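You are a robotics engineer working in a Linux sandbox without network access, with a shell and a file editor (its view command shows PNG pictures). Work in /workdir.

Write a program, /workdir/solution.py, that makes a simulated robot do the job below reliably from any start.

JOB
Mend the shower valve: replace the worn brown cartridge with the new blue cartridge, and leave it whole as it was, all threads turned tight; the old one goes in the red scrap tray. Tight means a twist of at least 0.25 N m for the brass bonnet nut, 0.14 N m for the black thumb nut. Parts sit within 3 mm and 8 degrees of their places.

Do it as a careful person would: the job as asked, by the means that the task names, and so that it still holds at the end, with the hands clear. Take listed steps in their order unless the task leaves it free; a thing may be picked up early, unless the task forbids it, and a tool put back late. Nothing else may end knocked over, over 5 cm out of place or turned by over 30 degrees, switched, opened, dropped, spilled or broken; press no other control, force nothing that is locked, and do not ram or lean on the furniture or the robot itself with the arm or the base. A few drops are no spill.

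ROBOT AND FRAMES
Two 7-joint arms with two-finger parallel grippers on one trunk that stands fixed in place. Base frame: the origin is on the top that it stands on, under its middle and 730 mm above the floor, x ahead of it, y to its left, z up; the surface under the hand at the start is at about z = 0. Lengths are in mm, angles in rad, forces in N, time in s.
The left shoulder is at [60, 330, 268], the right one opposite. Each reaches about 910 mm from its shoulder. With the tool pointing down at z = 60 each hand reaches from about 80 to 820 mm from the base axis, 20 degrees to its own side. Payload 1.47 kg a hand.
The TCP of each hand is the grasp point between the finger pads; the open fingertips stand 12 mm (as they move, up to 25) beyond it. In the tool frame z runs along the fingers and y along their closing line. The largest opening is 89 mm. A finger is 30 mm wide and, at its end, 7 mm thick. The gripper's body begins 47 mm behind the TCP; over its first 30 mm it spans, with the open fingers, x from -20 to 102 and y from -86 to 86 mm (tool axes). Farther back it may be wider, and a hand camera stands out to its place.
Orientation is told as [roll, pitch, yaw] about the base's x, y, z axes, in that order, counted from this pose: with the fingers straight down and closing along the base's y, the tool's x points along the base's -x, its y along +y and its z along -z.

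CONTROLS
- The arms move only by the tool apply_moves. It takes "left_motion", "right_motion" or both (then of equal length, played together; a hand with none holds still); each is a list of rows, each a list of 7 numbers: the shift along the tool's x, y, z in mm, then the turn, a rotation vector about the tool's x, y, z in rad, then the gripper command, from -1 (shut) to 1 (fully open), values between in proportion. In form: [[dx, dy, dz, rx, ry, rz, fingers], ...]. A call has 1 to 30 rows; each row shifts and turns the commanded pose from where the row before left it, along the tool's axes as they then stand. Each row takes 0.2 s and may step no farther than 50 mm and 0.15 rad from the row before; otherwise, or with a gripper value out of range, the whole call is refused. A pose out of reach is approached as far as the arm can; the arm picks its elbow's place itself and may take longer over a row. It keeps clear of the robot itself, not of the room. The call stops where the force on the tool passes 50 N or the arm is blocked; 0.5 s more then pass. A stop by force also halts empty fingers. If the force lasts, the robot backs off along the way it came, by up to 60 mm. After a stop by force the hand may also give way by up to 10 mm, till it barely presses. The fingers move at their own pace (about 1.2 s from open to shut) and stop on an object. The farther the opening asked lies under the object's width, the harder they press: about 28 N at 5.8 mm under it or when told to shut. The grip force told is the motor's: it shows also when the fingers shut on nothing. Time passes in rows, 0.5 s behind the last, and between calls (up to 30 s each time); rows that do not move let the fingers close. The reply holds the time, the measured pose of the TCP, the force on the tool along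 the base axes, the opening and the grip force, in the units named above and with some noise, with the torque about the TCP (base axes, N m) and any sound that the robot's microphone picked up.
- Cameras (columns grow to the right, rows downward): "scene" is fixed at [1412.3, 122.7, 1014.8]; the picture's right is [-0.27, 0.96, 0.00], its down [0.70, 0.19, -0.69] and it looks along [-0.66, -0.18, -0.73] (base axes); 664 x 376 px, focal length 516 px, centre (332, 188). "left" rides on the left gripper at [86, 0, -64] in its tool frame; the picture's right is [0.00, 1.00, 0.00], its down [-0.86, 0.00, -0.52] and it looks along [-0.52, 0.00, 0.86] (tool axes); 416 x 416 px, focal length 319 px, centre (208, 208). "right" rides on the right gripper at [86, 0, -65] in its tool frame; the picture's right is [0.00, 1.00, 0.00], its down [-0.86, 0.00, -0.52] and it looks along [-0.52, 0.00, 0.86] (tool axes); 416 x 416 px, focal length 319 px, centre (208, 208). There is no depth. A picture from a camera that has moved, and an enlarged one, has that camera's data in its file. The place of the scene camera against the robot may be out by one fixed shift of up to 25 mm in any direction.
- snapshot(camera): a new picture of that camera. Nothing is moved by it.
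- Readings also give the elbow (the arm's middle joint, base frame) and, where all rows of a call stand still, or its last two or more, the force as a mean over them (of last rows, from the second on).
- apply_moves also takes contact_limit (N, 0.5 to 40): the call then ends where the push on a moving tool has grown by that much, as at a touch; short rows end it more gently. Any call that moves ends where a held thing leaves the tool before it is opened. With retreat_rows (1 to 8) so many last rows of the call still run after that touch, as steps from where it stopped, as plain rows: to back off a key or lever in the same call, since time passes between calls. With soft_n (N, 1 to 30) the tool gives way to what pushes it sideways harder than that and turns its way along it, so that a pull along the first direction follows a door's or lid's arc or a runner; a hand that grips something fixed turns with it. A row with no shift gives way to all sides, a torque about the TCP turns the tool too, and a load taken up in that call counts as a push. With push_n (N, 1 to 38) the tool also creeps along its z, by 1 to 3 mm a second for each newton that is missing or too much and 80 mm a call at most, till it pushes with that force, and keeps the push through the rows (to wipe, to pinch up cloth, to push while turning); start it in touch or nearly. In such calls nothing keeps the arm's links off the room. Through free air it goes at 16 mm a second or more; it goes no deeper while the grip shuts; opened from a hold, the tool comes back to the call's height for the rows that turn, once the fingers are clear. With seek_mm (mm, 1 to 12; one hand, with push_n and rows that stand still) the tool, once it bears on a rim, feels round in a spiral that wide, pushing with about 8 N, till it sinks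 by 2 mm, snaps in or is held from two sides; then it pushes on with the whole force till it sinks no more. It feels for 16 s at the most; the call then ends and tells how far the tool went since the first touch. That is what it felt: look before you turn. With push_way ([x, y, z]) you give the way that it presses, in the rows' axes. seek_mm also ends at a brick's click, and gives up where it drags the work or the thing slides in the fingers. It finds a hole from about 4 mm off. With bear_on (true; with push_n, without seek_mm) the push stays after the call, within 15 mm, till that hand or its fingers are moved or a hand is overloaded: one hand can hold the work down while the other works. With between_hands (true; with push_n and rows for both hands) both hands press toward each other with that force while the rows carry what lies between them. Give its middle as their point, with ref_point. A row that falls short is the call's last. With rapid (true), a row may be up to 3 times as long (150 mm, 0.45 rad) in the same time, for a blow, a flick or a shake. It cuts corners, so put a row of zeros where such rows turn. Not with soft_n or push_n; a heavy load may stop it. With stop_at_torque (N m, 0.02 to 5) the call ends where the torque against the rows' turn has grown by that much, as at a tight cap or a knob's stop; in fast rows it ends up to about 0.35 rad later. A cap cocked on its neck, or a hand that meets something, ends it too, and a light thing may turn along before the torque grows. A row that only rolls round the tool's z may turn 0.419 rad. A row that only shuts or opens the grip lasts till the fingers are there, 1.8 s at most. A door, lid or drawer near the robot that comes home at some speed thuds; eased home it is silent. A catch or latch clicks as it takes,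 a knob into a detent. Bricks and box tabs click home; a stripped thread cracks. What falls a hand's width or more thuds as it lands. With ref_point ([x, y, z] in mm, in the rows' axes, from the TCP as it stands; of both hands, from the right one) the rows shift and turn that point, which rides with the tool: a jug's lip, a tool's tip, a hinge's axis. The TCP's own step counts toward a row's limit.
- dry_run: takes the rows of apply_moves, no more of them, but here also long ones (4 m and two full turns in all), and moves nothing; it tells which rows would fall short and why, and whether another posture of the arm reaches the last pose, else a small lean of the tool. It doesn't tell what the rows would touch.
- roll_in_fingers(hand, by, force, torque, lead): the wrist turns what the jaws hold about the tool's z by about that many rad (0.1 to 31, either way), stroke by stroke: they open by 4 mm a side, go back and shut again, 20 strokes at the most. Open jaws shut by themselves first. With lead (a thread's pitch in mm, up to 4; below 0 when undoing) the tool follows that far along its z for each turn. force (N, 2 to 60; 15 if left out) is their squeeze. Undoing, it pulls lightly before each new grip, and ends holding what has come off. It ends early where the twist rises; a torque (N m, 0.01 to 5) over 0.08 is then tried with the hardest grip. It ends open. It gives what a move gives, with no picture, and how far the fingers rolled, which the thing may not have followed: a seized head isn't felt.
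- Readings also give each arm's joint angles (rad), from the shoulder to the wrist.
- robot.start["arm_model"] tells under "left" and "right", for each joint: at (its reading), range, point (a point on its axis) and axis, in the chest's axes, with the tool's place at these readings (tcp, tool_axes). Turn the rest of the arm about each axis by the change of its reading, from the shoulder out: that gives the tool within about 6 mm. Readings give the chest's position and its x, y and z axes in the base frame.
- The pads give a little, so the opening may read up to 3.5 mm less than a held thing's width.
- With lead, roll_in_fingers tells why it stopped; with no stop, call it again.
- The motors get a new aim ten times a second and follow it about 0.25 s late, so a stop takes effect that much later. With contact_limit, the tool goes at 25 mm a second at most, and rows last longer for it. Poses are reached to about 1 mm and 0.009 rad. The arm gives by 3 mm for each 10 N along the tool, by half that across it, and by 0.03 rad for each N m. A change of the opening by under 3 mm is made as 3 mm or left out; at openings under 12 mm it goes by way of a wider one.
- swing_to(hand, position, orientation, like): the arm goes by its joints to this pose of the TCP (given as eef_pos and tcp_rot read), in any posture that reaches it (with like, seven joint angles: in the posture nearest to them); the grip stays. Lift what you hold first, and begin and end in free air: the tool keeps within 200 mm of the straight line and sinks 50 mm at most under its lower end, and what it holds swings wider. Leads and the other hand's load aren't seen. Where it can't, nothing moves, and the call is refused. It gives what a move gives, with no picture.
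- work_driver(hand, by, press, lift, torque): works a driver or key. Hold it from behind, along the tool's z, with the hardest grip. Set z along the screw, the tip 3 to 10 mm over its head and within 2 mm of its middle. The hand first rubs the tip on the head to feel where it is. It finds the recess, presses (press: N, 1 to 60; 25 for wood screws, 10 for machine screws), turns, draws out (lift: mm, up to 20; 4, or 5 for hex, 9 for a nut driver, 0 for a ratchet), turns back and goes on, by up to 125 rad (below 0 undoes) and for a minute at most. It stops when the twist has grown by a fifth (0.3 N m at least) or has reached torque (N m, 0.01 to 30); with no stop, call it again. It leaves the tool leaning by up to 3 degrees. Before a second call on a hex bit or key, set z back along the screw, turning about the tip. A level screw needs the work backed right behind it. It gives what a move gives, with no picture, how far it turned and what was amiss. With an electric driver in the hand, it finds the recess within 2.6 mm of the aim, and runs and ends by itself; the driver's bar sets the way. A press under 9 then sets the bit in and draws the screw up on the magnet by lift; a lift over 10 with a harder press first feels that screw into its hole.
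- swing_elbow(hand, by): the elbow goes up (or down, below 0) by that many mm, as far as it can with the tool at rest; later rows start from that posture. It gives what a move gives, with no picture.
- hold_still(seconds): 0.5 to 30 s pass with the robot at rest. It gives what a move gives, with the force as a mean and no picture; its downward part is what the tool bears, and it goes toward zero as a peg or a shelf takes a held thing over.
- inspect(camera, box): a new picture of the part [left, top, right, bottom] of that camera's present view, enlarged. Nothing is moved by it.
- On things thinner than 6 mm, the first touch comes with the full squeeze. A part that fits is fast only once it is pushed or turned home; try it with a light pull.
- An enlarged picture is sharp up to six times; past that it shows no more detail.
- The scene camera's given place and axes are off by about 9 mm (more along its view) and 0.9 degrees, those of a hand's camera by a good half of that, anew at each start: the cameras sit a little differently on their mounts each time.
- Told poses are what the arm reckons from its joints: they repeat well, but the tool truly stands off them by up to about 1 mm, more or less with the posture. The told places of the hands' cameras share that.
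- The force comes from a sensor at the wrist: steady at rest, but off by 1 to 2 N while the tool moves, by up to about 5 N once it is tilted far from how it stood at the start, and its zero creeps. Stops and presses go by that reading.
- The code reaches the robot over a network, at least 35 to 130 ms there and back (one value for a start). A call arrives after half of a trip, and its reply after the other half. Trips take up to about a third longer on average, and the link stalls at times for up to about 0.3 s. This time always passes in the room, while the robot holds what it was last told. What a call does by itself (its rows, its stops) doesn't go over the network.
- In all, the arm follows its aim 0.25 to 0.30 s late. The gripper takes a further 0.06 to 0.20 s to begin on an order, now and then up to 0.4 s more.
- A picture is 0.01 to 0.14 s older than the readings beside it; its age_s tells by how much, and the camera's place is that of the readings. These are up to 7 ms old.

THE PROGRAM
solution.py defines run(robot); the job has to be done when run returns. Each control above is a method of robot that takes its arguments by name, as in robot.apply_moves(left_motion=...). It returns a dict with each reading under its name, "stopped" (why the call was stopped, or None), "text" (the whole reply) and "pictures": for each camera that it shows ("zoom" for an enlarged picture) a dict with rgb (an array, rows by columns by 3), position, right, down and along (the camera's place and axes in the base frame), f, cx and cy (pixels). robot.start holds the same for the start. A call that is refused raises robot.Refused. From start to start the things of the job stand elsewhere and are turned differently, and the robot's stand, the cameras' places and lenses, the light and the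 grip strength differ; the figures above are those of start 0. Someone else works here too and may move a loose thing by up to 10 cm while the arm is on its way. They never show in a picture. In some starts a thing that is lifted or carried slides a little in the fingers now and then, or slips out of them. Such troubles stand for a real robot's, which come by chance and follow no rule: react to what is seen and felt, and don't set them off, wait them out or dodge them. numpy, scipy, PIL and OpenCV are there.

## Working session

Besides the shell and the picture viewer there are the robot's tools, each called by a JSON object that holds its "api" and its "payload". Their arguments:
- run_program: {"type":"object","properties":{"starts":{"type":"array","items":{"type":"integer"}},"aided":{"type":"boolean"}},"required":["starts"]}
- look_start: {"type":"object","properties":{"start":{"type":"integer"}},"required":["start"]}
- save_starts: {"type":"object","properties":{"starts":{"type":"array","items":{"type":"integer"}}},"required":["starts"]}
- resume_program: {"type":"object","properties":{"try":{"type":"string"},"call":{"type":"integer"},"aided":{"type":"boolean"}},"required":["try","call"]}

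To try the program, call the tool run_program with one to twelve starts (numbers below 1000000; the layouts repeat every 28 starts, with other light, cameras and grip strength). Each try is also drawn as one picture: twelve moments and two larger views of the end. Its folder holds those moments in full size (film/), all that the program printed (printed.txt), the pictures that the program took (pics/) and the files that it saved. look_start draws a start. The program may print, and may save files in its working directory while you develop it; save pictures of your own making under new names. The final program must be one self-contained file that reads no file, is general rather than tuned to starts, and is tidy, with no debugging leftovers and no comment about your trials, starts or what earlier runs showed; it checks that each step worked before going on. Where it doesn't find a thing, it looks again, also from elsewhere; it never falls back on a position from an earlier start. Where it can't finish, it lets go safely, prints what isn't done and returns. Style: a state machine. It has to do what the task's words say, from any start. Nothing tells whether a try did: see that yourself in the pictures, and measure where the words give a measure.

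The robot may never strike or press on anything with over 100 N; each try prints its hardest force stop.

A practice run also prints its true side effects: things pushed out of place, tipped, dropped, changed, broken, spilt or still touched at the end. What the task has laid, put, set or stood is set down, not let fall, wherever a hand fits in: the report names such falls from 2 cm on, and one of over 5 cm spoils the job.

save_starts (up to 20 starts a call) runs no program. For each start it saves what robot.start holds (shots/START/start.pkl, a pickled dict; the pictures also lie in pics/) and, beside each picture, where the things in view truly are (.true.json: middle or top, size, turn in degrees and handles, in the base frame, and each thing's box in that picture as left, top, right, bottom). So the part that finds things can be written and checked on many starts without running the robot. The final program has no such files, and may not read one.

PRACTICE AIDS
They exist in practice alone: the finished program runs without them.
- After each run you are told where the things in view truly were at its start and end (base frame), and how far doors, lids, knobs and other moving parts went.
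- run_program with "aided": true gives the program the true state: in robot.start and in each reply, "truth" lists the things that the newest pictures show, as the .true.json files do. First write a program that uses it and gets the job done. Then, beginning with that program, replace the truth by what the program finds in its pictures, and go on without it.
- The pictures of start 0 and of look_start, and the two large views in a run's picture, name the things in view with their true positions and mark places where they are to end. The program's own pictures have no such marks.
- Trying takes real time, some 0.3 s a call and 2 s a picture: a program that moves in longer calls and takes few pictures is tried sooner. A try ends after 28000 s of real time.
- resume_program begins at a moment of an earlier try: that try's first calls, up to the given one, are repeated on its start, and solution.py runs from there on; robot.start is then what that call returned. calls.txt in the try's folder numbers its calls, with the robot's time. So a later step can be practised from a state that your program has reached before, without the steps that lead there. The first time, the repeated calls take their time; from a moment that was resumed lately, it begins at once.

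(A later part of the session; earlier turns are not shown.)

```bash
cd /workdir; wc -l src/*.py; cat src/00_head.py src/10_geom.py src/20_shape.py src/25_things.py
```

```text
   16 src/00_head.py
  116 src/10_geom.py
  150 src/20_shape.py
   84 src/25_things.py
  276 src/30_view.py
  138 src/40_arm.py
  107 src/50_bench.py
  310 src/60_look.py
  326 src/70_hand.py
  201 src/80_job.py
 1724 total
"""Mends the shower valve with the right arm and its hand camera.

Every thing is a small solid model. Colour says roughly where it is; fitting the model's edges
to the pictures says exactly where. The same models keep the hand clear of what stands about.
The job itself is the state machine in class Job. Lengths are in mm, angles in rad, forces in N.
"""
import copy
import re
from functools import cached_property, lru_cache
from itertools import chain, count, product

import cv2
import numpy as np
from scipy.optimize import least_squares
from scipy.spatial.transform import Rotation

# ---------------------------------------------------------------- geometry

X, Y, Z = np.eye(3)
DOWN = np.diag([-1.0, 1.0, -1.0])       # tool axes at roll = pitch = yaw = 0
DEGREE = np.pi / 180


def vec(*values):
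    return np.array(values, float)


def unit(v):
    return v / (np.linalg.norm(v, axis=-1, keepdims=True) + 1e-12)


def norm(v):
    return float(np.linalg.norm(v))


def rot(axis_angle):
    return cv2.Rodrigues(np.array(axis_angle, float))[0]


def rotvec(R):
    return Rotation.from_matrix(R).as_rotvec()


def wrap(angle):
    return (angle + np.pi) % (2 * np.pi) - np.pi


def bearing(v):
    return float(np.arctan2(v[1], v[0]))


def heading(angle):
    return vec(np.cos(angle), np.sin(angle), 0)


def flat(v):
    return vec(v[0], v[1], 0)


def around(count):
    return np.arange(count) * 2 * np.pi / count


def shifts(farthest, step):
    """A grid of level shifts, the shortest first."""
    steps = np.arange(-farthest, farthest + 1, step)
    return sorted((vec(x, y, 0) for x in steps for y in steps), key=norm)


def angle_between(a, b):
    return float(np.arctan2(norm(np.cross(a, b)), np.dot(a, b)))


def swing(a, b):
    """The least rotation that takes direction a to direction b."""
    axis = np.cross(a, b)
    if norm(axis) < 1e-9:
        axis = np.cross(a, X if abs(a[0]) < 0.9 else Y)
    return rot(unit(axis) * angle_between(a, b))


def hand_axes(side, lean=0.0):
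    """Tool axes with the camera toward bearing `side`; `lean` tips the fingers that way."""
    return rot(heading(side - np.pi / 2) * lean) @ rot(Z * (side + np.pi)) @ DOWN


class Pose:
    """A place and three axes. Calling it maps its own points to the outer frame."""

    def __init__(self, p, R=None):
        self.p = np.array(p, float)
        self.R = np.eye(3) if R is None else np.array(R, float)

    def __call__(self, points):
        return np.asarray(points, float) @ self.R.T + self.p

    def __mul__(self, other):
        return Pose(self(other.p), self.R @ other.R)

    def local(self, points):
        return (np.asarray(points, float) - self.p) @ self.R

    def inverse(self):
        return Pose(-self.p @ self.R, self.R.T)

    def shifted(self, shift):
        return Pose(self.p + shift, self.R)

    def raised_to(self, z):
        return self.shifted(Z * max(0.0, z - self.p[2]))

    def nudged(self, twist, pivot=(0, 0, 0)):
        """Shifted by twist[:3] and turned by twist[3:] about one of its own points."""
        R = rot(twist[3:]) @ self.R
        return Pose(self(pivot) + twist[:3] - R @ pivot, R)

    @property
    def axis(self):
        return self.R[:, 2]

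    @property
    def tilt(self):
        return angle_between(self.axis, Z)


def meeting(start, way, other_start, other_way):
    """How near two lines pass each other, and the point between them there."""
    along = np.linalg.lstsq(np.c_[way, -other_way], other_start - start, rcond=None)[0]
    a, b = start + along[0] * way, other_start + along[1] * other_way
    return norm(a - b), (a + b) / 2


# ---------------------------------------------------------------- shapes

class Shape:
    """A rigid thing made of round walls and boxes, with the edges that a camera sees on it.

    walls: (x, y, low z, high z, low radius, high radius, bore radius)
    boxes: (low corner, high corner)
    rims:  (x, y, z, radius)
    lines: (one end, other end)
    """

    def __init__(self, walls=(), boxes=(), rims=(), lines=()):
        self.walls, self.boxes = list(walls), [(vec(*a), vec(*b)) for a, b in boxes]
        self.rims, self.lines = list(rims), [(vec(*a), vec(*b)) for a, b in lines]

    def __add__(self, other):
        return Shape(self.walls + other.walls, self.boxes + other.boxes,
                     self.rims + other.rims, self.lines + other.lines)

    def at(self, x, y, z):
        d = vec(x, y, z)
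        return Shape([(w[0] + x, w[1] + y, w[2] + z, w[3] + z, *w[4:]) for w in self.walls],
                     [(a + d, b + d) for a, b in self.boxes],
                     [(r[0] + x, r[1] + y, r[2] + z, r[3]) for r in self.rims],
                     [(a + d, b + d) for a, b in self.lines])

    @cached_property
    def hulls(self):
        """The corner points of each wall and each box."""
        ring = np.array([heading(a) for a in around(16)])
        corners = np.array(list(np.ndindex(2, 2, 2)))
        return ([np.vstack([ring * r0 + (x, y, z0), ring * r1 + (x, y, z1)])
                 for x, y, z0, z1, r0, r1, _ in self.walls]
                + [low + corners * (high - low) for low, high in self.boxes])

    @cached_property
    def corners(self):
        return np.vstack(self.hulls)

    @cached_property
    def middle(self):
        return (self.corners.min(0) + self.corners.max(0)) / 2

    @cached_property
    def radius(self):
        return float(np.linalg.norm(self.corners - self.middle, axis=1).max())

    def skin(self, spacing):
        """Points all over the surface."""
        points = []
        for x, y, z0, z1, r0, r1, _ in self.walls:
            ring = np.array([heading(a) for a in around(max(6, int(6.3 * r0 / spacing)))])
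            for t in np.linspace(0, 1, 2 + int((z1 - z0) / spacing)):
                points.append(ring * (r0 + t * (r1 - r0)) + (x, y, z0 + t * (z1 - z0)))
        for low, high in self.boxes:
            counts = 2 + ((high - low) // spacing).astype(int)
            grid = np.array(list(np.ndindex(*counts))) / (counts - 1)
            points.append(low + grid[((grid == 0) | (grid == 1)).any(1)] * (high - low))
        return np.vstack(points)

    def distance(self, points):
        """How far each point lies outside at least; below zero inside."""
        x, y, z = np.moveaxis(points, -1, 0)
        nearest = np.full(x.shape, np.inf)
        for cx, cy, z0, z1, r0, r1, bore in self.walls:
            r = np.hypot(x - cx, y - cy)
            beside = r - (r0 if r0 == r1 else np.interp(z, (z0, z1), (r0, r1)))
            if bore:
                beside = np.maximum(beside, bore - r)
            nearest = np.minimum(nearest, np.maximum(beside, np.maximum(z0 - z, z - z1)))
        for low, high in self.boxes:
            nearest = np.minimum(nearest, np.maximum(low - points, points - high).max(-1))
        return nearest

    def hides(self, points, eye, grown=0.0):
        """Which points cannot be seen from the eye because this shape is in the way."""
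        steps = np.r_[0.6:6:0.6, 6:40:1.5, 40:130:2.5][:, None]
        return (self.distance(points[:, None] + steps * unit(eye - points)[:, None]) < grown).any(1)

    def outline(self, eye, spacing):
        """Points on the edges that the eye sees, and the edges' directions there."""
        points, ways, lines = [], [], list(self.lines)
        for x, y, z, r in self.rims:
            a = around(max(6, int(2 * np.pi * r / spacing)))
            points.append(np.c_[x + r * np.cos(a), y + r * np.sin(a), z + 0 * a])
            ways.append(np.c_[-np.sin(a), np.cos(a), 0 * a])
        for x, y, z0, z1, r0, r1, _ in self.walls:
            to_eye = eye - (x, y, z0)
            cosine = (r0 + (r1 - r0) / (z1 - z0) * to_eye[2]) / (norm(to_eye[:2]) + 1e-9)
            for side in (-1, 1) if abs(cosine) < 1 else ():
                out = heading(bearing(to_eye) + side * np.arccos(cosine))
                lines.append((vec(x, y, z0) + r0 * out, vec(x, y, z1) + r1 * out))
        for a, b in lines:
            count = max(1, int(norm(np.cross(b - a, unit(eye - a))) / spacing))
            points.append(a + np.outer((np.arange(count) + 0.5) / count, b - a))
            ways.append(np.tile(unit(b - a), (count, 1)))
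        points, ways = np.vstack(points), np.vstack(ways)
        seen = ~self.hides(points, eye, -0.15)
        return points[seen], ways[seen]


def turned_part(*walls, rims=()):
    """A round part from its walls (low z, high z, low radius, high radius, bore radius)."""
    edges = {(z, r) for z0, z1, r0, r1, _ in walls for z, r in ((z0, r0), (z1, r1))}
    return Shape([(0, 0, *w) for w in walls], rims=[(0, 0, *e) for e in sorted(edges | set(rims))])


def rectangle(half_x, half_y, z):
    corners = [(half_x * a, half_y * b, z) for a, b in ((1, 1), (-1, 1), (-1, -1), (1, -1))]
    return list(zip(corners, corners[1:] + corners[:1]))


def slab(half_x, half_y, low, high):
    return Shape(boxes=[((-half_x, -half_y, low), (half_x, half_y, high))],
                 lines=rectangle(half_x, half_y, high))


# ---------------------------------------------------------------- the hand

WIDE_OPEN = 89.0
PALM = Shape(boxes=[((20, -24, -100), (102, 24, -47)), ((-20, -30, -77), (20, 30, -47)),
                    ((-38, -55, -160), (38, 55, -77))])
WRIST = turned_part((-330, -200, 120, 120, 0), (-200, -160, 50, 50, 0))     # whichever way it is bent


def finger_reach(gap):
    """How far the fingertips stand beyond the TCP at this opening."""
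    return float(np.interp(gap, [0, 10, 25, 35, 50, 70, 89], [24.8, 25.4, 25.3, 24.9, 23.3, 18.8, 12.5]))


@lru_cache(None)
def fingers(gap):
    """The fingers and their links in the tool frame."""
    tip, boxes = finger_reach(gap), []
    for side in (-1, 1):
        for half, y0, y1, z0, z1 in ((15, 0, 7, -38, 0), (12, 6, 14, -45, -15), (15, 4, 22, -54, -38),
                                     (15, 8, 41, -85, -52)):
            y = sorted((side * (gap / 2 + y0), side * (gap / 2 + y1)))
            boxes.append(((-half, y[0], tip + z0), (half, y[1], tip + z1)))
    return Shape(boxes=boxes)


@lru_cache(None)
def hand_points(gap):
    """Points all over the hand in the tool frame, and how much room each needs to spare."""
    groups = ((fingers(gap).skin(10), 0), (PALM.skin(14), 5), (WRIST.skin(30), 12))
    return (np.vstack([points for points, _ in groups]),
            np.concatenate([np.full(len(points), spare) for points, spare in groups]))


# ---------------------------------------------------------------- the things of the job

BOARD_TOP = 12.0
CARTRIDGE_SEAT = 59.5

STUD = turned_part((121, 135, 3, 3, 0), (135, 136, 3, 2, 0))
POST = turned_part((75, 118, 6, 6, 0)) + STUD
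POSTS = POST.at(60, 0, 0) + POST.at(-60, 0, 0)
NECK = turned_part((50, 84, 23, 23, 15.5), (84, 99.5, 19, 19, 15.5), rims=[(99.5, 15.5)])
PIPES = Shape(boxes=[((-96, -11, 52), (-22, 11, 76)), ((22, -11, 52), (96, 11, 76))])
VALVE = slab(100, 65, BOARD_TOP, 50) + NECK + PIPES + POSTS

BARREL = turned_part((1.5, 49.5, 14, 14, 0), rims=[(10.5, 14), (28, 14)])
STEM = turned_part((49.5, 91.5, 5, 5, 0), (91.5, 95, 5, 4, 0))
CARTRIDGE = BARREL + STEM + Shape(walls=[(0, 0, 0, 1.5, 12.5, 14, 0)])
BONNET = turned_part((0, 26, 25, 25, 7.25), rims=[(26, 7.25), (0, 19.3)])
PLATE = (slab(80, 55, 0, 3) + turned_part((3, 17, 20, 20, 8.6), rims=[(17, 8.6)])
         + Shape(rims=[(60, 0, 3, 4), (-60, 0, 3, 4)]))
NUT = turned_part((0, 4, 8, 8, 3.25), (4, 14, 12.5, 12.5, 3.25), rims=[(14, 3.25), (0, 3.25)])
KNOB = turned_part((0, 6, 17, 17, 0), (6, 27.7, 22, 22, 0), (27.7, 33.3, 22, 17.3, 0),
                   rims=[(33.3, 8), (0, 5.5)])

BOARD = slab(420, 170, 0, BOARD_TOP).at(0, -50, 0)       # in the valve's frame
TRAY_FLOOR = 4.0
TRAY = Shape(boxes=[((-65, -50, 0), (65, 50, TRAY_FLOOR)),
                    ((-65, -50, 0), (-60, 50, 30)), ((60, -50, 0), (65, 50, 30)),
                    ((-65, -50, 0), (65, -45, 30)), ((-65, 45, 0), (65, 50, 30))],
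             lines=rectangle(65, 50, 30) + rectangle(60, 45, 30))
SHEET = slab(210, 148.5, -2, 0).at(0, 148.5, 0)          # from the middle of its lower edge
BEHIND_SHEET = Shape(boxes=[((-210, 0, -40), (210, 297, 0))])


class Thing:
    """Something on the bench. `paints` pairs each colour with the piece that shows it."""

    def __init__(self, name, shape, paints=(), solid=None):
        self.name, self.shape, self.paints = name, shape, paints
        self.solid = solid or shape
        self.pose = None

    @property
    def place(self):
        return self.pose(self.shape.middle)


class Thread:
    """A thread's pitch, how far a part travels along it, and the torque to tighten it with."""

    def __init__(self, pitch, travel, twist):
        self.pitch, self.travel, self.twist = pitch, travel, twist

    def advance(self, angle):
        return self.pitch * angle / (2 * np.pi)


class Part(Thing):
    """A part of the valve, with its own z along its axis and its origin at its foot.

    seat:    where its foot is on the valve
    grip:    the TCP's height over its foot when it is held along its axis
    waists:  (height, width) of the places where it can be pinched; the first goes with `grip`
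    guide:   the piece of the valve that it slips over or into, in the valve's frame
    """

    def __init__(self, name, shape, paints, seat, grip, waists, guide, thread=None):
        super().__init__(name, shape, paints)
        self.seat, self.grip, self.waists, self.guide, self.thread = vec(*seat), grip, waists, guide, thread
        self.width = waists[0][1]
        self.height = shape.corners[:, 2].max()
        self.mouth = guide.corners[:, 2].max()
        self.round = not shape.boxes
        self.skin = shape.skin(8)
        self.seated = True


def cartridge(name, paints):
    return Part(name, CARTRIDGE, paints, (0, 0, CARTRIDGE_SEAT), 77.5, [(72, 10), (28, 28)], NECK)


def thumb_nut(x):
    return Part("black thumb nut", NUT, [("black", NUT)], (x, 0, 121), 31, [(9, 25), (7, 25)], STUD.at(x, 0, 0),
                Thread(1.0, 6.0, 0.2))
```

```bash
cd /workdir; cat src/30_view.py src/40_arm.py
```

```text
# ---------------------------------------------------------------- pictures

def ramp(values, off, on):
    return np.clip((values - off) / (on - off), 0, 1)


# How surely a pixel has each colour, from how much warmer, greener and lighter it is than the board.
COLOURS = {
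    "blue": lambda warm, green, light: ramp(warm, -0.68, -1.02),
    "red": lambda warm, green, light: ramp(green, -0.2, -0.35),
    "brass": lambda warm, green, light: ramp(warm, 0.12, 0.3) * ramp(green, 0.05, 0.14),
    "brown": lambda warm, green, light: ((0.4 * ramp(warm, -0.6, -0.3) + 0.6 * ramp(warm, 0.04, 0.12))
                                         * ramp(green, -0.3, -0.2)),
    "grey": lambda warm, green, light: ramp(warm, -0.12, -0.28) * ramp(warm, -1.0, -0.8),
    "black": lambda warm, green, light: ramp(warm, -0.1, -0.25) * ramp(warm, -1.0, -0.8) * ramp(light, 0.0, -0.25),
    "white": lambda warm, green, light: ramp(warm, -0.12, -0.28) * ramp(light, 0.1, 0.4),
    "paper": lambda warm, green, light: 0.25 + 0.75 * ramp(warm, -0.08, -0.22) * ramp(light, -0.3, 0.0),
    "wood": lambda warm, green, light: ramp(np.abs(warm), 0.2, 0.1) * ramp(np.abs(green), 0.12, 0.06),
}


class Eye:
    """What has been learnt about the hand camera: its true seat, and how the board looks to it."""

    def __init__(self, picture, tool):
        axes = np.array([picture[k] for k in ("right", "down", "along")], float).T
        self.mount = self.told_mount = tool.inverse() * Pose(picture["position"], rot(rotvec(axes)))
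        self.f, self.centre = picture["f"], vec(picture["cx"], picture["cy"])
        self.wood = vec(135, 105, 72)


class View:
    """One picture of the hand camera. `load` is the shape and pose of what the fingers held."""

    def __init__(self, picture, eye, tool, gap, load=None):
        self.rgb = np.asarray(picture["rgb"], np.float32)
        self.f, self.centre = picture["f"], vec(picture["cx"], picture["cy"]) - 0.5
        self.eye, self.tool, self.gap, self.load = eye, tool, round(gap), load
        self.kept = {}

    def keep(self, key, make):
        if key not in self.kept:
            self.kept[key] = make()

    def halved(self):
        view = copy.copy(self)
        view.rgb, view.f, view.centre, view.kept = cv2.pyrDown(self.rgb), self.f / 2, self.centre / 2, {}
        return view

    def shrunk(self, point, scale):
        """The view with no less than that many pixels per mm at the point, if it has more."""
        if self.scale(point) < 2 * scale or len(self.rgb) < 100:
            return self
        return self.keep("halved", self.halved).shrunk(point, scale)

    @property
    def camera(self):
        return self.tool * self.eye.mount

    def pixel(self, points, camera=None):
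        q = (camera or self.camera).local(points)
        return self.centre + self.f * q[..., :2] / np.maximum(q[..., 2:], 10.0)

    def ray(self, pixel):
        return unit(self.camera.R @ vec(*(pixel - self.centre) / self.f, 1))

    def at_height(self, pixel, z):
        ray, eye = self.ray(pixel), self.camera.p
        return eye + ray * (z - eye[2]) / min(ray[2], -1e-3)

    def scale(self, point):
        """Pixels per mm at that point."""
        return self.f / max(norm(point - self.camera.p), 10.0)

    def silhouette(self, shape, pose):
        mask = np.zeros(self.rgb.shape[:2], np.uint8)
        camera = self.camera
        for hull in shape.hulls:
            corners = np.round(8 * self.pixel(pose(hull), camera)).astype(np.int32)
            cv2.fillConvexPoly(mask, cv2.convexHull(corners), 1, shift=3)
        return mask

    def shadow_of(self, solids, grown=2):
        """The pixels that these shapes cover, and a few more round them."""
        mask = np.zeros(self.rgb.shape[:2], np.uint8)
        for shape, pose in solids:
            mask |= self.silhouette(shape, pose)
        return cv2.dilate(mask, np.ones((2 * grown + 1, 2 * grown + 1), np.uint8)) > 0

    @property
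    def behind_load(self):
        return self.keep("load", lambda: self.shadow_of([self.load] if self.load else []))

    @property
    def behind_hand(self):
        return self.keep("hand", lambda: self.shadow_of([(fingers(self.gap), self.tool)]) | self.behind_load)

    def shows(self, points):
        """Which points are in the picture, and behind neither the fingers nor their load."""
        pixels = np.round(self.pixel(points)).astype(int)
        inside = np.clip(pixels, 2, np.array(self.rgb.shape[1::-1]) - 3)
        seen = (pixels == inside).all(1) & ~self.behind_load[inside[:, 1], inside[:, 0]]
        doubtful = seen & self.behind_hand[inside[:, 1], inside[:, 0]]
        eye, points = self.tool.local(self.camera.p), self.tool.local(points[doubtful])
        near = eye + (points - eye) * np.minimum(1, 150 / np.linalg.norm(points - eye, axis=1))[:, None]
        seen[doubtful] = ~fingers(self.gap).hides(near, eye, 0.8)
        return seen

    def colour(self, name):
        """How surely each pixel has that colour. "dark" is much darker than what lies round it."""
        def make():
            r, g, b = np.log((cv2.GaussianBlur(self.rgb, (0, 0), 0.7) + 6) / (self.eye.wood + 6)).transpose(2, 0, 1)
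            light = ((r + g + b) / 3).astype(np.float32)
            if name == "dark":
                return ramp(cv2.morphologyEx(light, cv2.MORPH_BLACKHAT, np.ones((41, 41), np.uint8)), 0.35, 0.75)
            return COLOURS[name](r - b, g - (r + b) / 2, light).astype(np.float32)
        return self.keep(name, make)

    def blobs(self, name, known=()):
        """The middles and areas of the patches of that colour which the known shapes don't cover."""
        mask = (self.colour(name) > 0.5) & ~self.behind_hand & ~self.shadow_of(known)
        mask = cv2.morphologyEx(mask.astype(np.uint8), cv2.MORPH_OPEN, np.ones((3, 3), np.uint8))
        _, _, stats, middles = cv2.connectedComponentsWithStats(mask)
        return list(zip(middles[1:], stats[1:, cv2.CC_STAT_AREA]))

    @staticmethod
    def sample(image, pixels):
        grid = np.ascontiguousarray(pixels.reshape(-1, 2), np.float32)
        count = len(grid)
        grid = np.vstack([grid, np.zeros((256 - count % 256, 2), np.float32)]).reshape(-1, 256, 2)
        values = cv2.remap(image, grid, None, cv2.INTER_LINEAR, borderMode=cv2.BORDER_REPLICATE)
        return values.reshape(grid.size // 2, -1)[:count].reshape(pixels.shape[:-1] + image.shape[2:])

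    @property
    def tones(self):
        return self.keep("tones", lambda: cv2.GaussianBlur(16 * np.sqrt(self.rgb + 4), (0, 0), 0.8))

    def edges_of(self, shape, pose):
        """The shape's edge points in sight (own frame), their pixels and the edges' normals."""
        points, ways = shape.outline(pose.local(self.camera.p), 3 / self.scale(pose(shape.middle)))
        seen = self.shows(pose(points))
        points, ways = points[seen], ways[seen]
        pixels = self.pixel(pose(points))
        along = unit(self.pixel(pose(points + 0.1 * ways)) - pixels)
        return points, pixels, along[:, ::-1] * (1, -1)


# ---------------------------------------------------------------- fitting shapes to pictures

WAYS = np.eye(6)                        # a fit may shift along x, y, z and turn about them
SLIDE, RISE, SHIFT = WAYS[:2], WAYS[2:3], WAYS[:3]
SLIDE_AND_TURN, SHIFT_AND_TURN = WAYS[[0, 1, 5]], WAYS[[0, 1, 2, 5]]


class Edges:
    """Where a picture shows a shape's edges, looked for within `reach` mm of where they should be."""

    def __init__(self, view, shape, pose, reach):
        place = pose(shape.middle)
        self.view = view = view.shrunk(place, 3 / reach)
        self.window = window = max(2.0, reach * view.scale(place))
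        self.points, pixels, self.normals = view.edges_of(shape, pose)
        offsets = 0.5 * np.arange(-round(2 * window) - 2, round(2 * window) + 3)
        across = pixels[:, None] + offsets[:, None] * self.normals[:, None]
        along = self.normals[:, None, ::-1] * (1, -1)
        profile = sum(view.sample(view.tones, across + k * along) for k in (-1, 0, 1)) / 3
        slope = np.sqrt(((profile[:, 2:] - profile[:, :-2]) ** 2).mean(-1))
        left, middle, right, offsets = slope[:, :-2], slope[:, 1:-1], slope[:, 2:], offsets[2:-2]
        merit = np.sqrt(middle) * ((middle >= left) & (middle >= right)) / (1 + (offsets / window) ** 2)
        row, best = np.arange(len(pixels)), merit.argmax(1)
        a, b, c = left[row, best], middle[row, best], right[row, best]
        self.offsets = offsets[best] + 0.25 * np.clip((a - c) / np.minimum(a - 2 * b + c, -1e-6), -1, 1)
        self.found = (self.normals * pixels).sum(1) + self.offsets
        self.clear = np.where(merit[row, best] > 0, b ** 2 / (b ** 2 + 9), 0)

    def misses(self, pose, camera=None):
        pixels = self.view.pixel(pose(self.points), camera)
        return self.clear * ((self.normals * pixels).sum(1) - self.found) / self.window


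def narrowing(reach, least=0.4):
    return np.geomspace(reach, least, 2 + int(np.log(reach / least) / 0.55))


def solve(misses, count):
    return least_squares(misses, np.zeros(count), loss="cauchy", f_scale=0.25, max_nfev=12).x


def fit(shape, pose, views, ways=SLIDE, reach=4.0):
    """Moves the pose in the given ways till the shape's edges lie on those in the pictures."""
    ways = ways / vec(1, 1, 1, *[shape.radius] * 3)
    for window in narrowing(reach):
        edges = [Edges(view, shape, pose, window) for view in views]

        def misses(x):
            moved = pose.nudged(x @ ways, shape.middle)
            return np.concatenate([e.misses(moved) for e in edges] + [0.1 * x / window])

        pose = pose.nudged(solve(misses, len(ways)) @ ways, shape.middle)
    return pose


def fit_mount(shape, pose, views, eye, reach):
    """Fits the shape's place on its level and the camera's true seat to several pictures."""
    steps = vec(1, 1, 0.01, 1, 1, 1, 0.005, 0.005, 0.005)
    for window in narrowing(reach):
        edges = [Edges(view, shape, pose, window) for view in views]

        def unpack(x):
            return pose.nudged((x * steps)[:3] @ SLIDE_AND_TURN), eye.mount.nudged((x * steps)[3:])

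        def misses(x):
            moved, mount = unpack(x)
            return np.concatenate([e.misses(moved, e.view.tool * mount) for e in edges] + [0.1 * x / window])

        pose, eye.mount = unpack(solve(misses, 9))
    return pose


def agreement(shape, pose, views):
    """The share of the shape's edges that the pictures show where the pose puts them."""
    edges = [Edges(view, shape, pose, 1.6) for view in views]
    good = sum((e.clear / (1 + (e.offsets / max(1.0, 0.35 * e.window)) ** 4)).sum() for e in edges)
    return good / max(20, sum(len(e.points) for e in edges))


def best_fit(shape, starts, views, ways, reach, enough=0.75):
    """The best of the fits from several starting poses, and its agreement."""
    best = (None, -1.0)
    for start in starts:
        pose = fit(shape, start, views, ways, reach)
        best = max(best, (pose, agreement(shape, pose, views)), key=lambda found: found[1])
        if best[1] > enough:
            break
    return best


class Paintwork:
    """Scores poses of a thing by how its pieces cover their colours in some pictures."""

    def __init__(self, thing, place, views, known=()):
        self.shape, self.maps = thing.shape, []
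        for view in views:
            view = view.shrunk(place, 18 / thing.shape.radius)
            in_sight = ~view.behind_hand & ~view.shadow_of(known, 0)
            for name, piece in thing.paints:
                self.maps.append((view, piece, ((2 * view.colour(name) - 1) * in_sight).astype(np.float32),
                                  in_sight.astype(np.uint8)))

    def score(self, pose):
        return sum(float(worth[view.silhouette(piece, pose) > 0].sum()) for view, piece, worth, _ in self.maps)

    def share(self, pose):
        """From -1, where the thing's outline holds none of its colours, to 1."""
        area = sum(int((view.silhouette(piece, pose) & in_sight).sum()) for view, piece, _, in_sight in self.maps)
        return self.score(pose) / max(area, 20)

    def climb(self, pose, ways, step):
        """The best pose that ever shorter steps lead to."""
        ways = ways / vec(1, 1, 1, *[self.shape.radius] * 3)
        best = self.score(pose)
        for _ in range(60):
            before = best
            for way in np.vstack([ways, -ways]):
                trial = pose.nudged(way * step, self.shape.middle)
                score = self.score(trial)
                if score > best:
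                    best, pose = score, trial
            if best == before:
                step /= 2
                if step < self.shape.radius / 60:
                    break
        return pose


# ---------------------------------------------------------------- the arm

class Setback(Exception):
    """A step has not worked; the message says how."""


class Dropped(Setback):
    """What the fingers held has slipped out."""


def attitude(pose):
    """A tool pose's lean from straight down (a rotation vector) and its camera's bearing."""
    lean = swing(-Z, pose.axis)
    return rotvec(lean), bearing(lean.T @ pose.R[:, 0])


def line(start, goal, step=45.0, roll=None):
    """Poses a row apart from start to goal. `roll` says which way round the camera goes."""
    (lean0, side0), (lean1, side1) = attitude(start), attitude(goal)
    roll = wrap(side1 - side0) if roll is None else roll
    count = int(np.ceil(max(norm(goal.p - start.p) / step, (abs(roll) + norm(lean1 - lean0)) / 0.14, 1)))
    return [Pose(start.p + t * (goal.p - start.p), rot(lean0 + t * (lean1 - lean0)) @ hand_axes(side0 + t * roll))
            for t in np.arange(1, count + 1) / count]


class Arm:
    """One arm: its readings, the pose it was last sent to, and moves made of rows."""

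    WRIST_LENGTH, WRIST_OFFSET, SPAN, ROLL_RANGE = 247.0, 76.0, 648.0, 2.45

    def __init__(self, robot, side):
        self.robot, self.side = robot, side
        self.shoulder = vec(*robot.start["chest position"]) + robot.start["arm_model"][side]["point"][0]
        self.held_width = None
        self.read(robot.start)
        self.aim, self.opening, self.idle_force = self.pose, self.gap, self.reading

    def read(self, reply):
        self.text, side = reply["text"], self.side
        turn = Rotation.from_euler("xyz", reply[side + "_tcp_rot"]).as_matrix()
        self.pose = Pose(reply[side + "_eef_pos"], turn @ DOWN)
        self.reading = vec(*reply[side + "_wrist_force"])
        self.gap, self.last_joint = reply[side + "_finger_gap"], reply[side + "_joint angles"][6]
        whole = not reply["stopped"] and "out of reach" not in self.text
        if not whole:
            self.aim = self.pose
        if self.held_width and (self.gap < self.held_width - 6 or "left the tool" in self.text):
            self.held_width = None
            raise Dropped("it slipped out of the fingers")
        return whole

    @property
    def force(self):
        return self.reading - self.idle_force

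    def azimuth(self, point):
        return bearing(point - self.shoulder)

    def roll_of(self, pose):
        """How far the camera is turned from pointing away from the shoulder."""
        return wrap(attitude(pose)[1] - self.azimuth(pose((0, 0, -self.WRIST_LENGTH))))

    def roll_to(self, goal):
        """The turn of the camera that leads to the goal without passing the last joint's stop."""
        now = wrap(self.roll_of(self.aim) + self.last_joint) - self.last_joint
        rough = self.roll_of(goal) - now
        return rough + wrap(attitude(goal)[1] - attitude(self.aim)[1] - rough)

    def reaches(self, pose, spare=6.0):
        wrist = pose((0, 0, -self.WRIST_LENGTH)) - self.shoulder
        span = np.hypot(wrist @ pose.axis, norm(np.cross(wrist, pose.axis)) - self.WRIST_OFFSET)
        return (span < self.SPAN - spare and norm(wrist[:2]) > 220 and abs(self.roll_of(pose)) < self.ROLL_RANGE)

    def rows(self, path):
        grip = float(np.clip(2 * self.opening / WIDE_OPEN - 1, -1, 1))
        return [[*map(float, a.local(b.p)), *map(float, rotvec(a.R.T @ b.R)), grip]
                for a, b in zip([self.aim] + path, path)]

    def could_follow(self, path):
        rows = self.rows(path[::-int(np.ceil(len(path) / 30))][::-1])
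        return "would fall short" not in self.robot.dry_run(**{self.side + "_motion": rows})["text"]

    def play(self, path, **options):
        """Sends the tool through the poses, a row each. Tells whether nothing stopped it."""
        for first in range(0, len(path), 30):
            rows = self.rows(path[first:first + 30])
            self.aim = path[first:first + 30][-1]
            if not self.read(self.robot.apply_moves(**{self.side + "_motion": rows}, **options)):
                return False
        return True

    def fly(self, path):
        """A move through free air."""
        goal = path[-1]
        if not self.play(path):
            raise Setback("the arm did not get where it was sent")
        self.idle_force = self.reading
        if norm(self.pose.p - goal.p) > 1.3 or norm(rotvec(self.pose.R.T @ goal.R)) > 0.013:
            self.aim = self.pose
            self.play(line(self.aim, goal))

    def feel(self, goal, limit=4.0):
        """A slow move that ends at a touch. Tells whether it went all the way."""
        return self.play(line(self.aim, goal, 4.0), contact_limit=limit)

    def lean_on(self, depth):
        """One short step down, or up, that also gives way to any sideways force."""
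        sideways = flat(self.force)
        self.play([self.aim.shifted(0.25 * sideways * (norm(sideways) > 1) - Z * depth)])

    def relax(self):
        """Takes the strain out of the arm: the tool then neither pushes nor pulls."""
        if norm(self.force) > 6:
            self.play([self.pose])
        for _ in range(4):
            if norm(self.force) < 2.5:
                break
            self.play([self.aim.shifted(self.force * (0.2, 0.2, 0.45))])
        self.aim = self.pose

    def set_fingers(self, opening):
        self.held_width, self.opening = None, opening
        self.play([self.aim])

    def roll_in_fingers(self, **how):
        """Gives the angle that the fingers rolled."""
        self.held_width = None
        self.read(self.robot.roll_in_fingers(hand=self.side, **how))
        self.aim, self.opening = self.pose, self.gap
        rolled = re.search(r"fingers rolled: (\S+)", self.text)
        return abs(float(rolled.group(1))) if rolled else 0.0

    def picture(self, box=None):
        if box is None:
            return self.robot.snapshot(camera=self.side)["pictures"][self.side]
        return self.robot.inspect(camera=self.side, box=box)["pictures"]["zoom"]
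```

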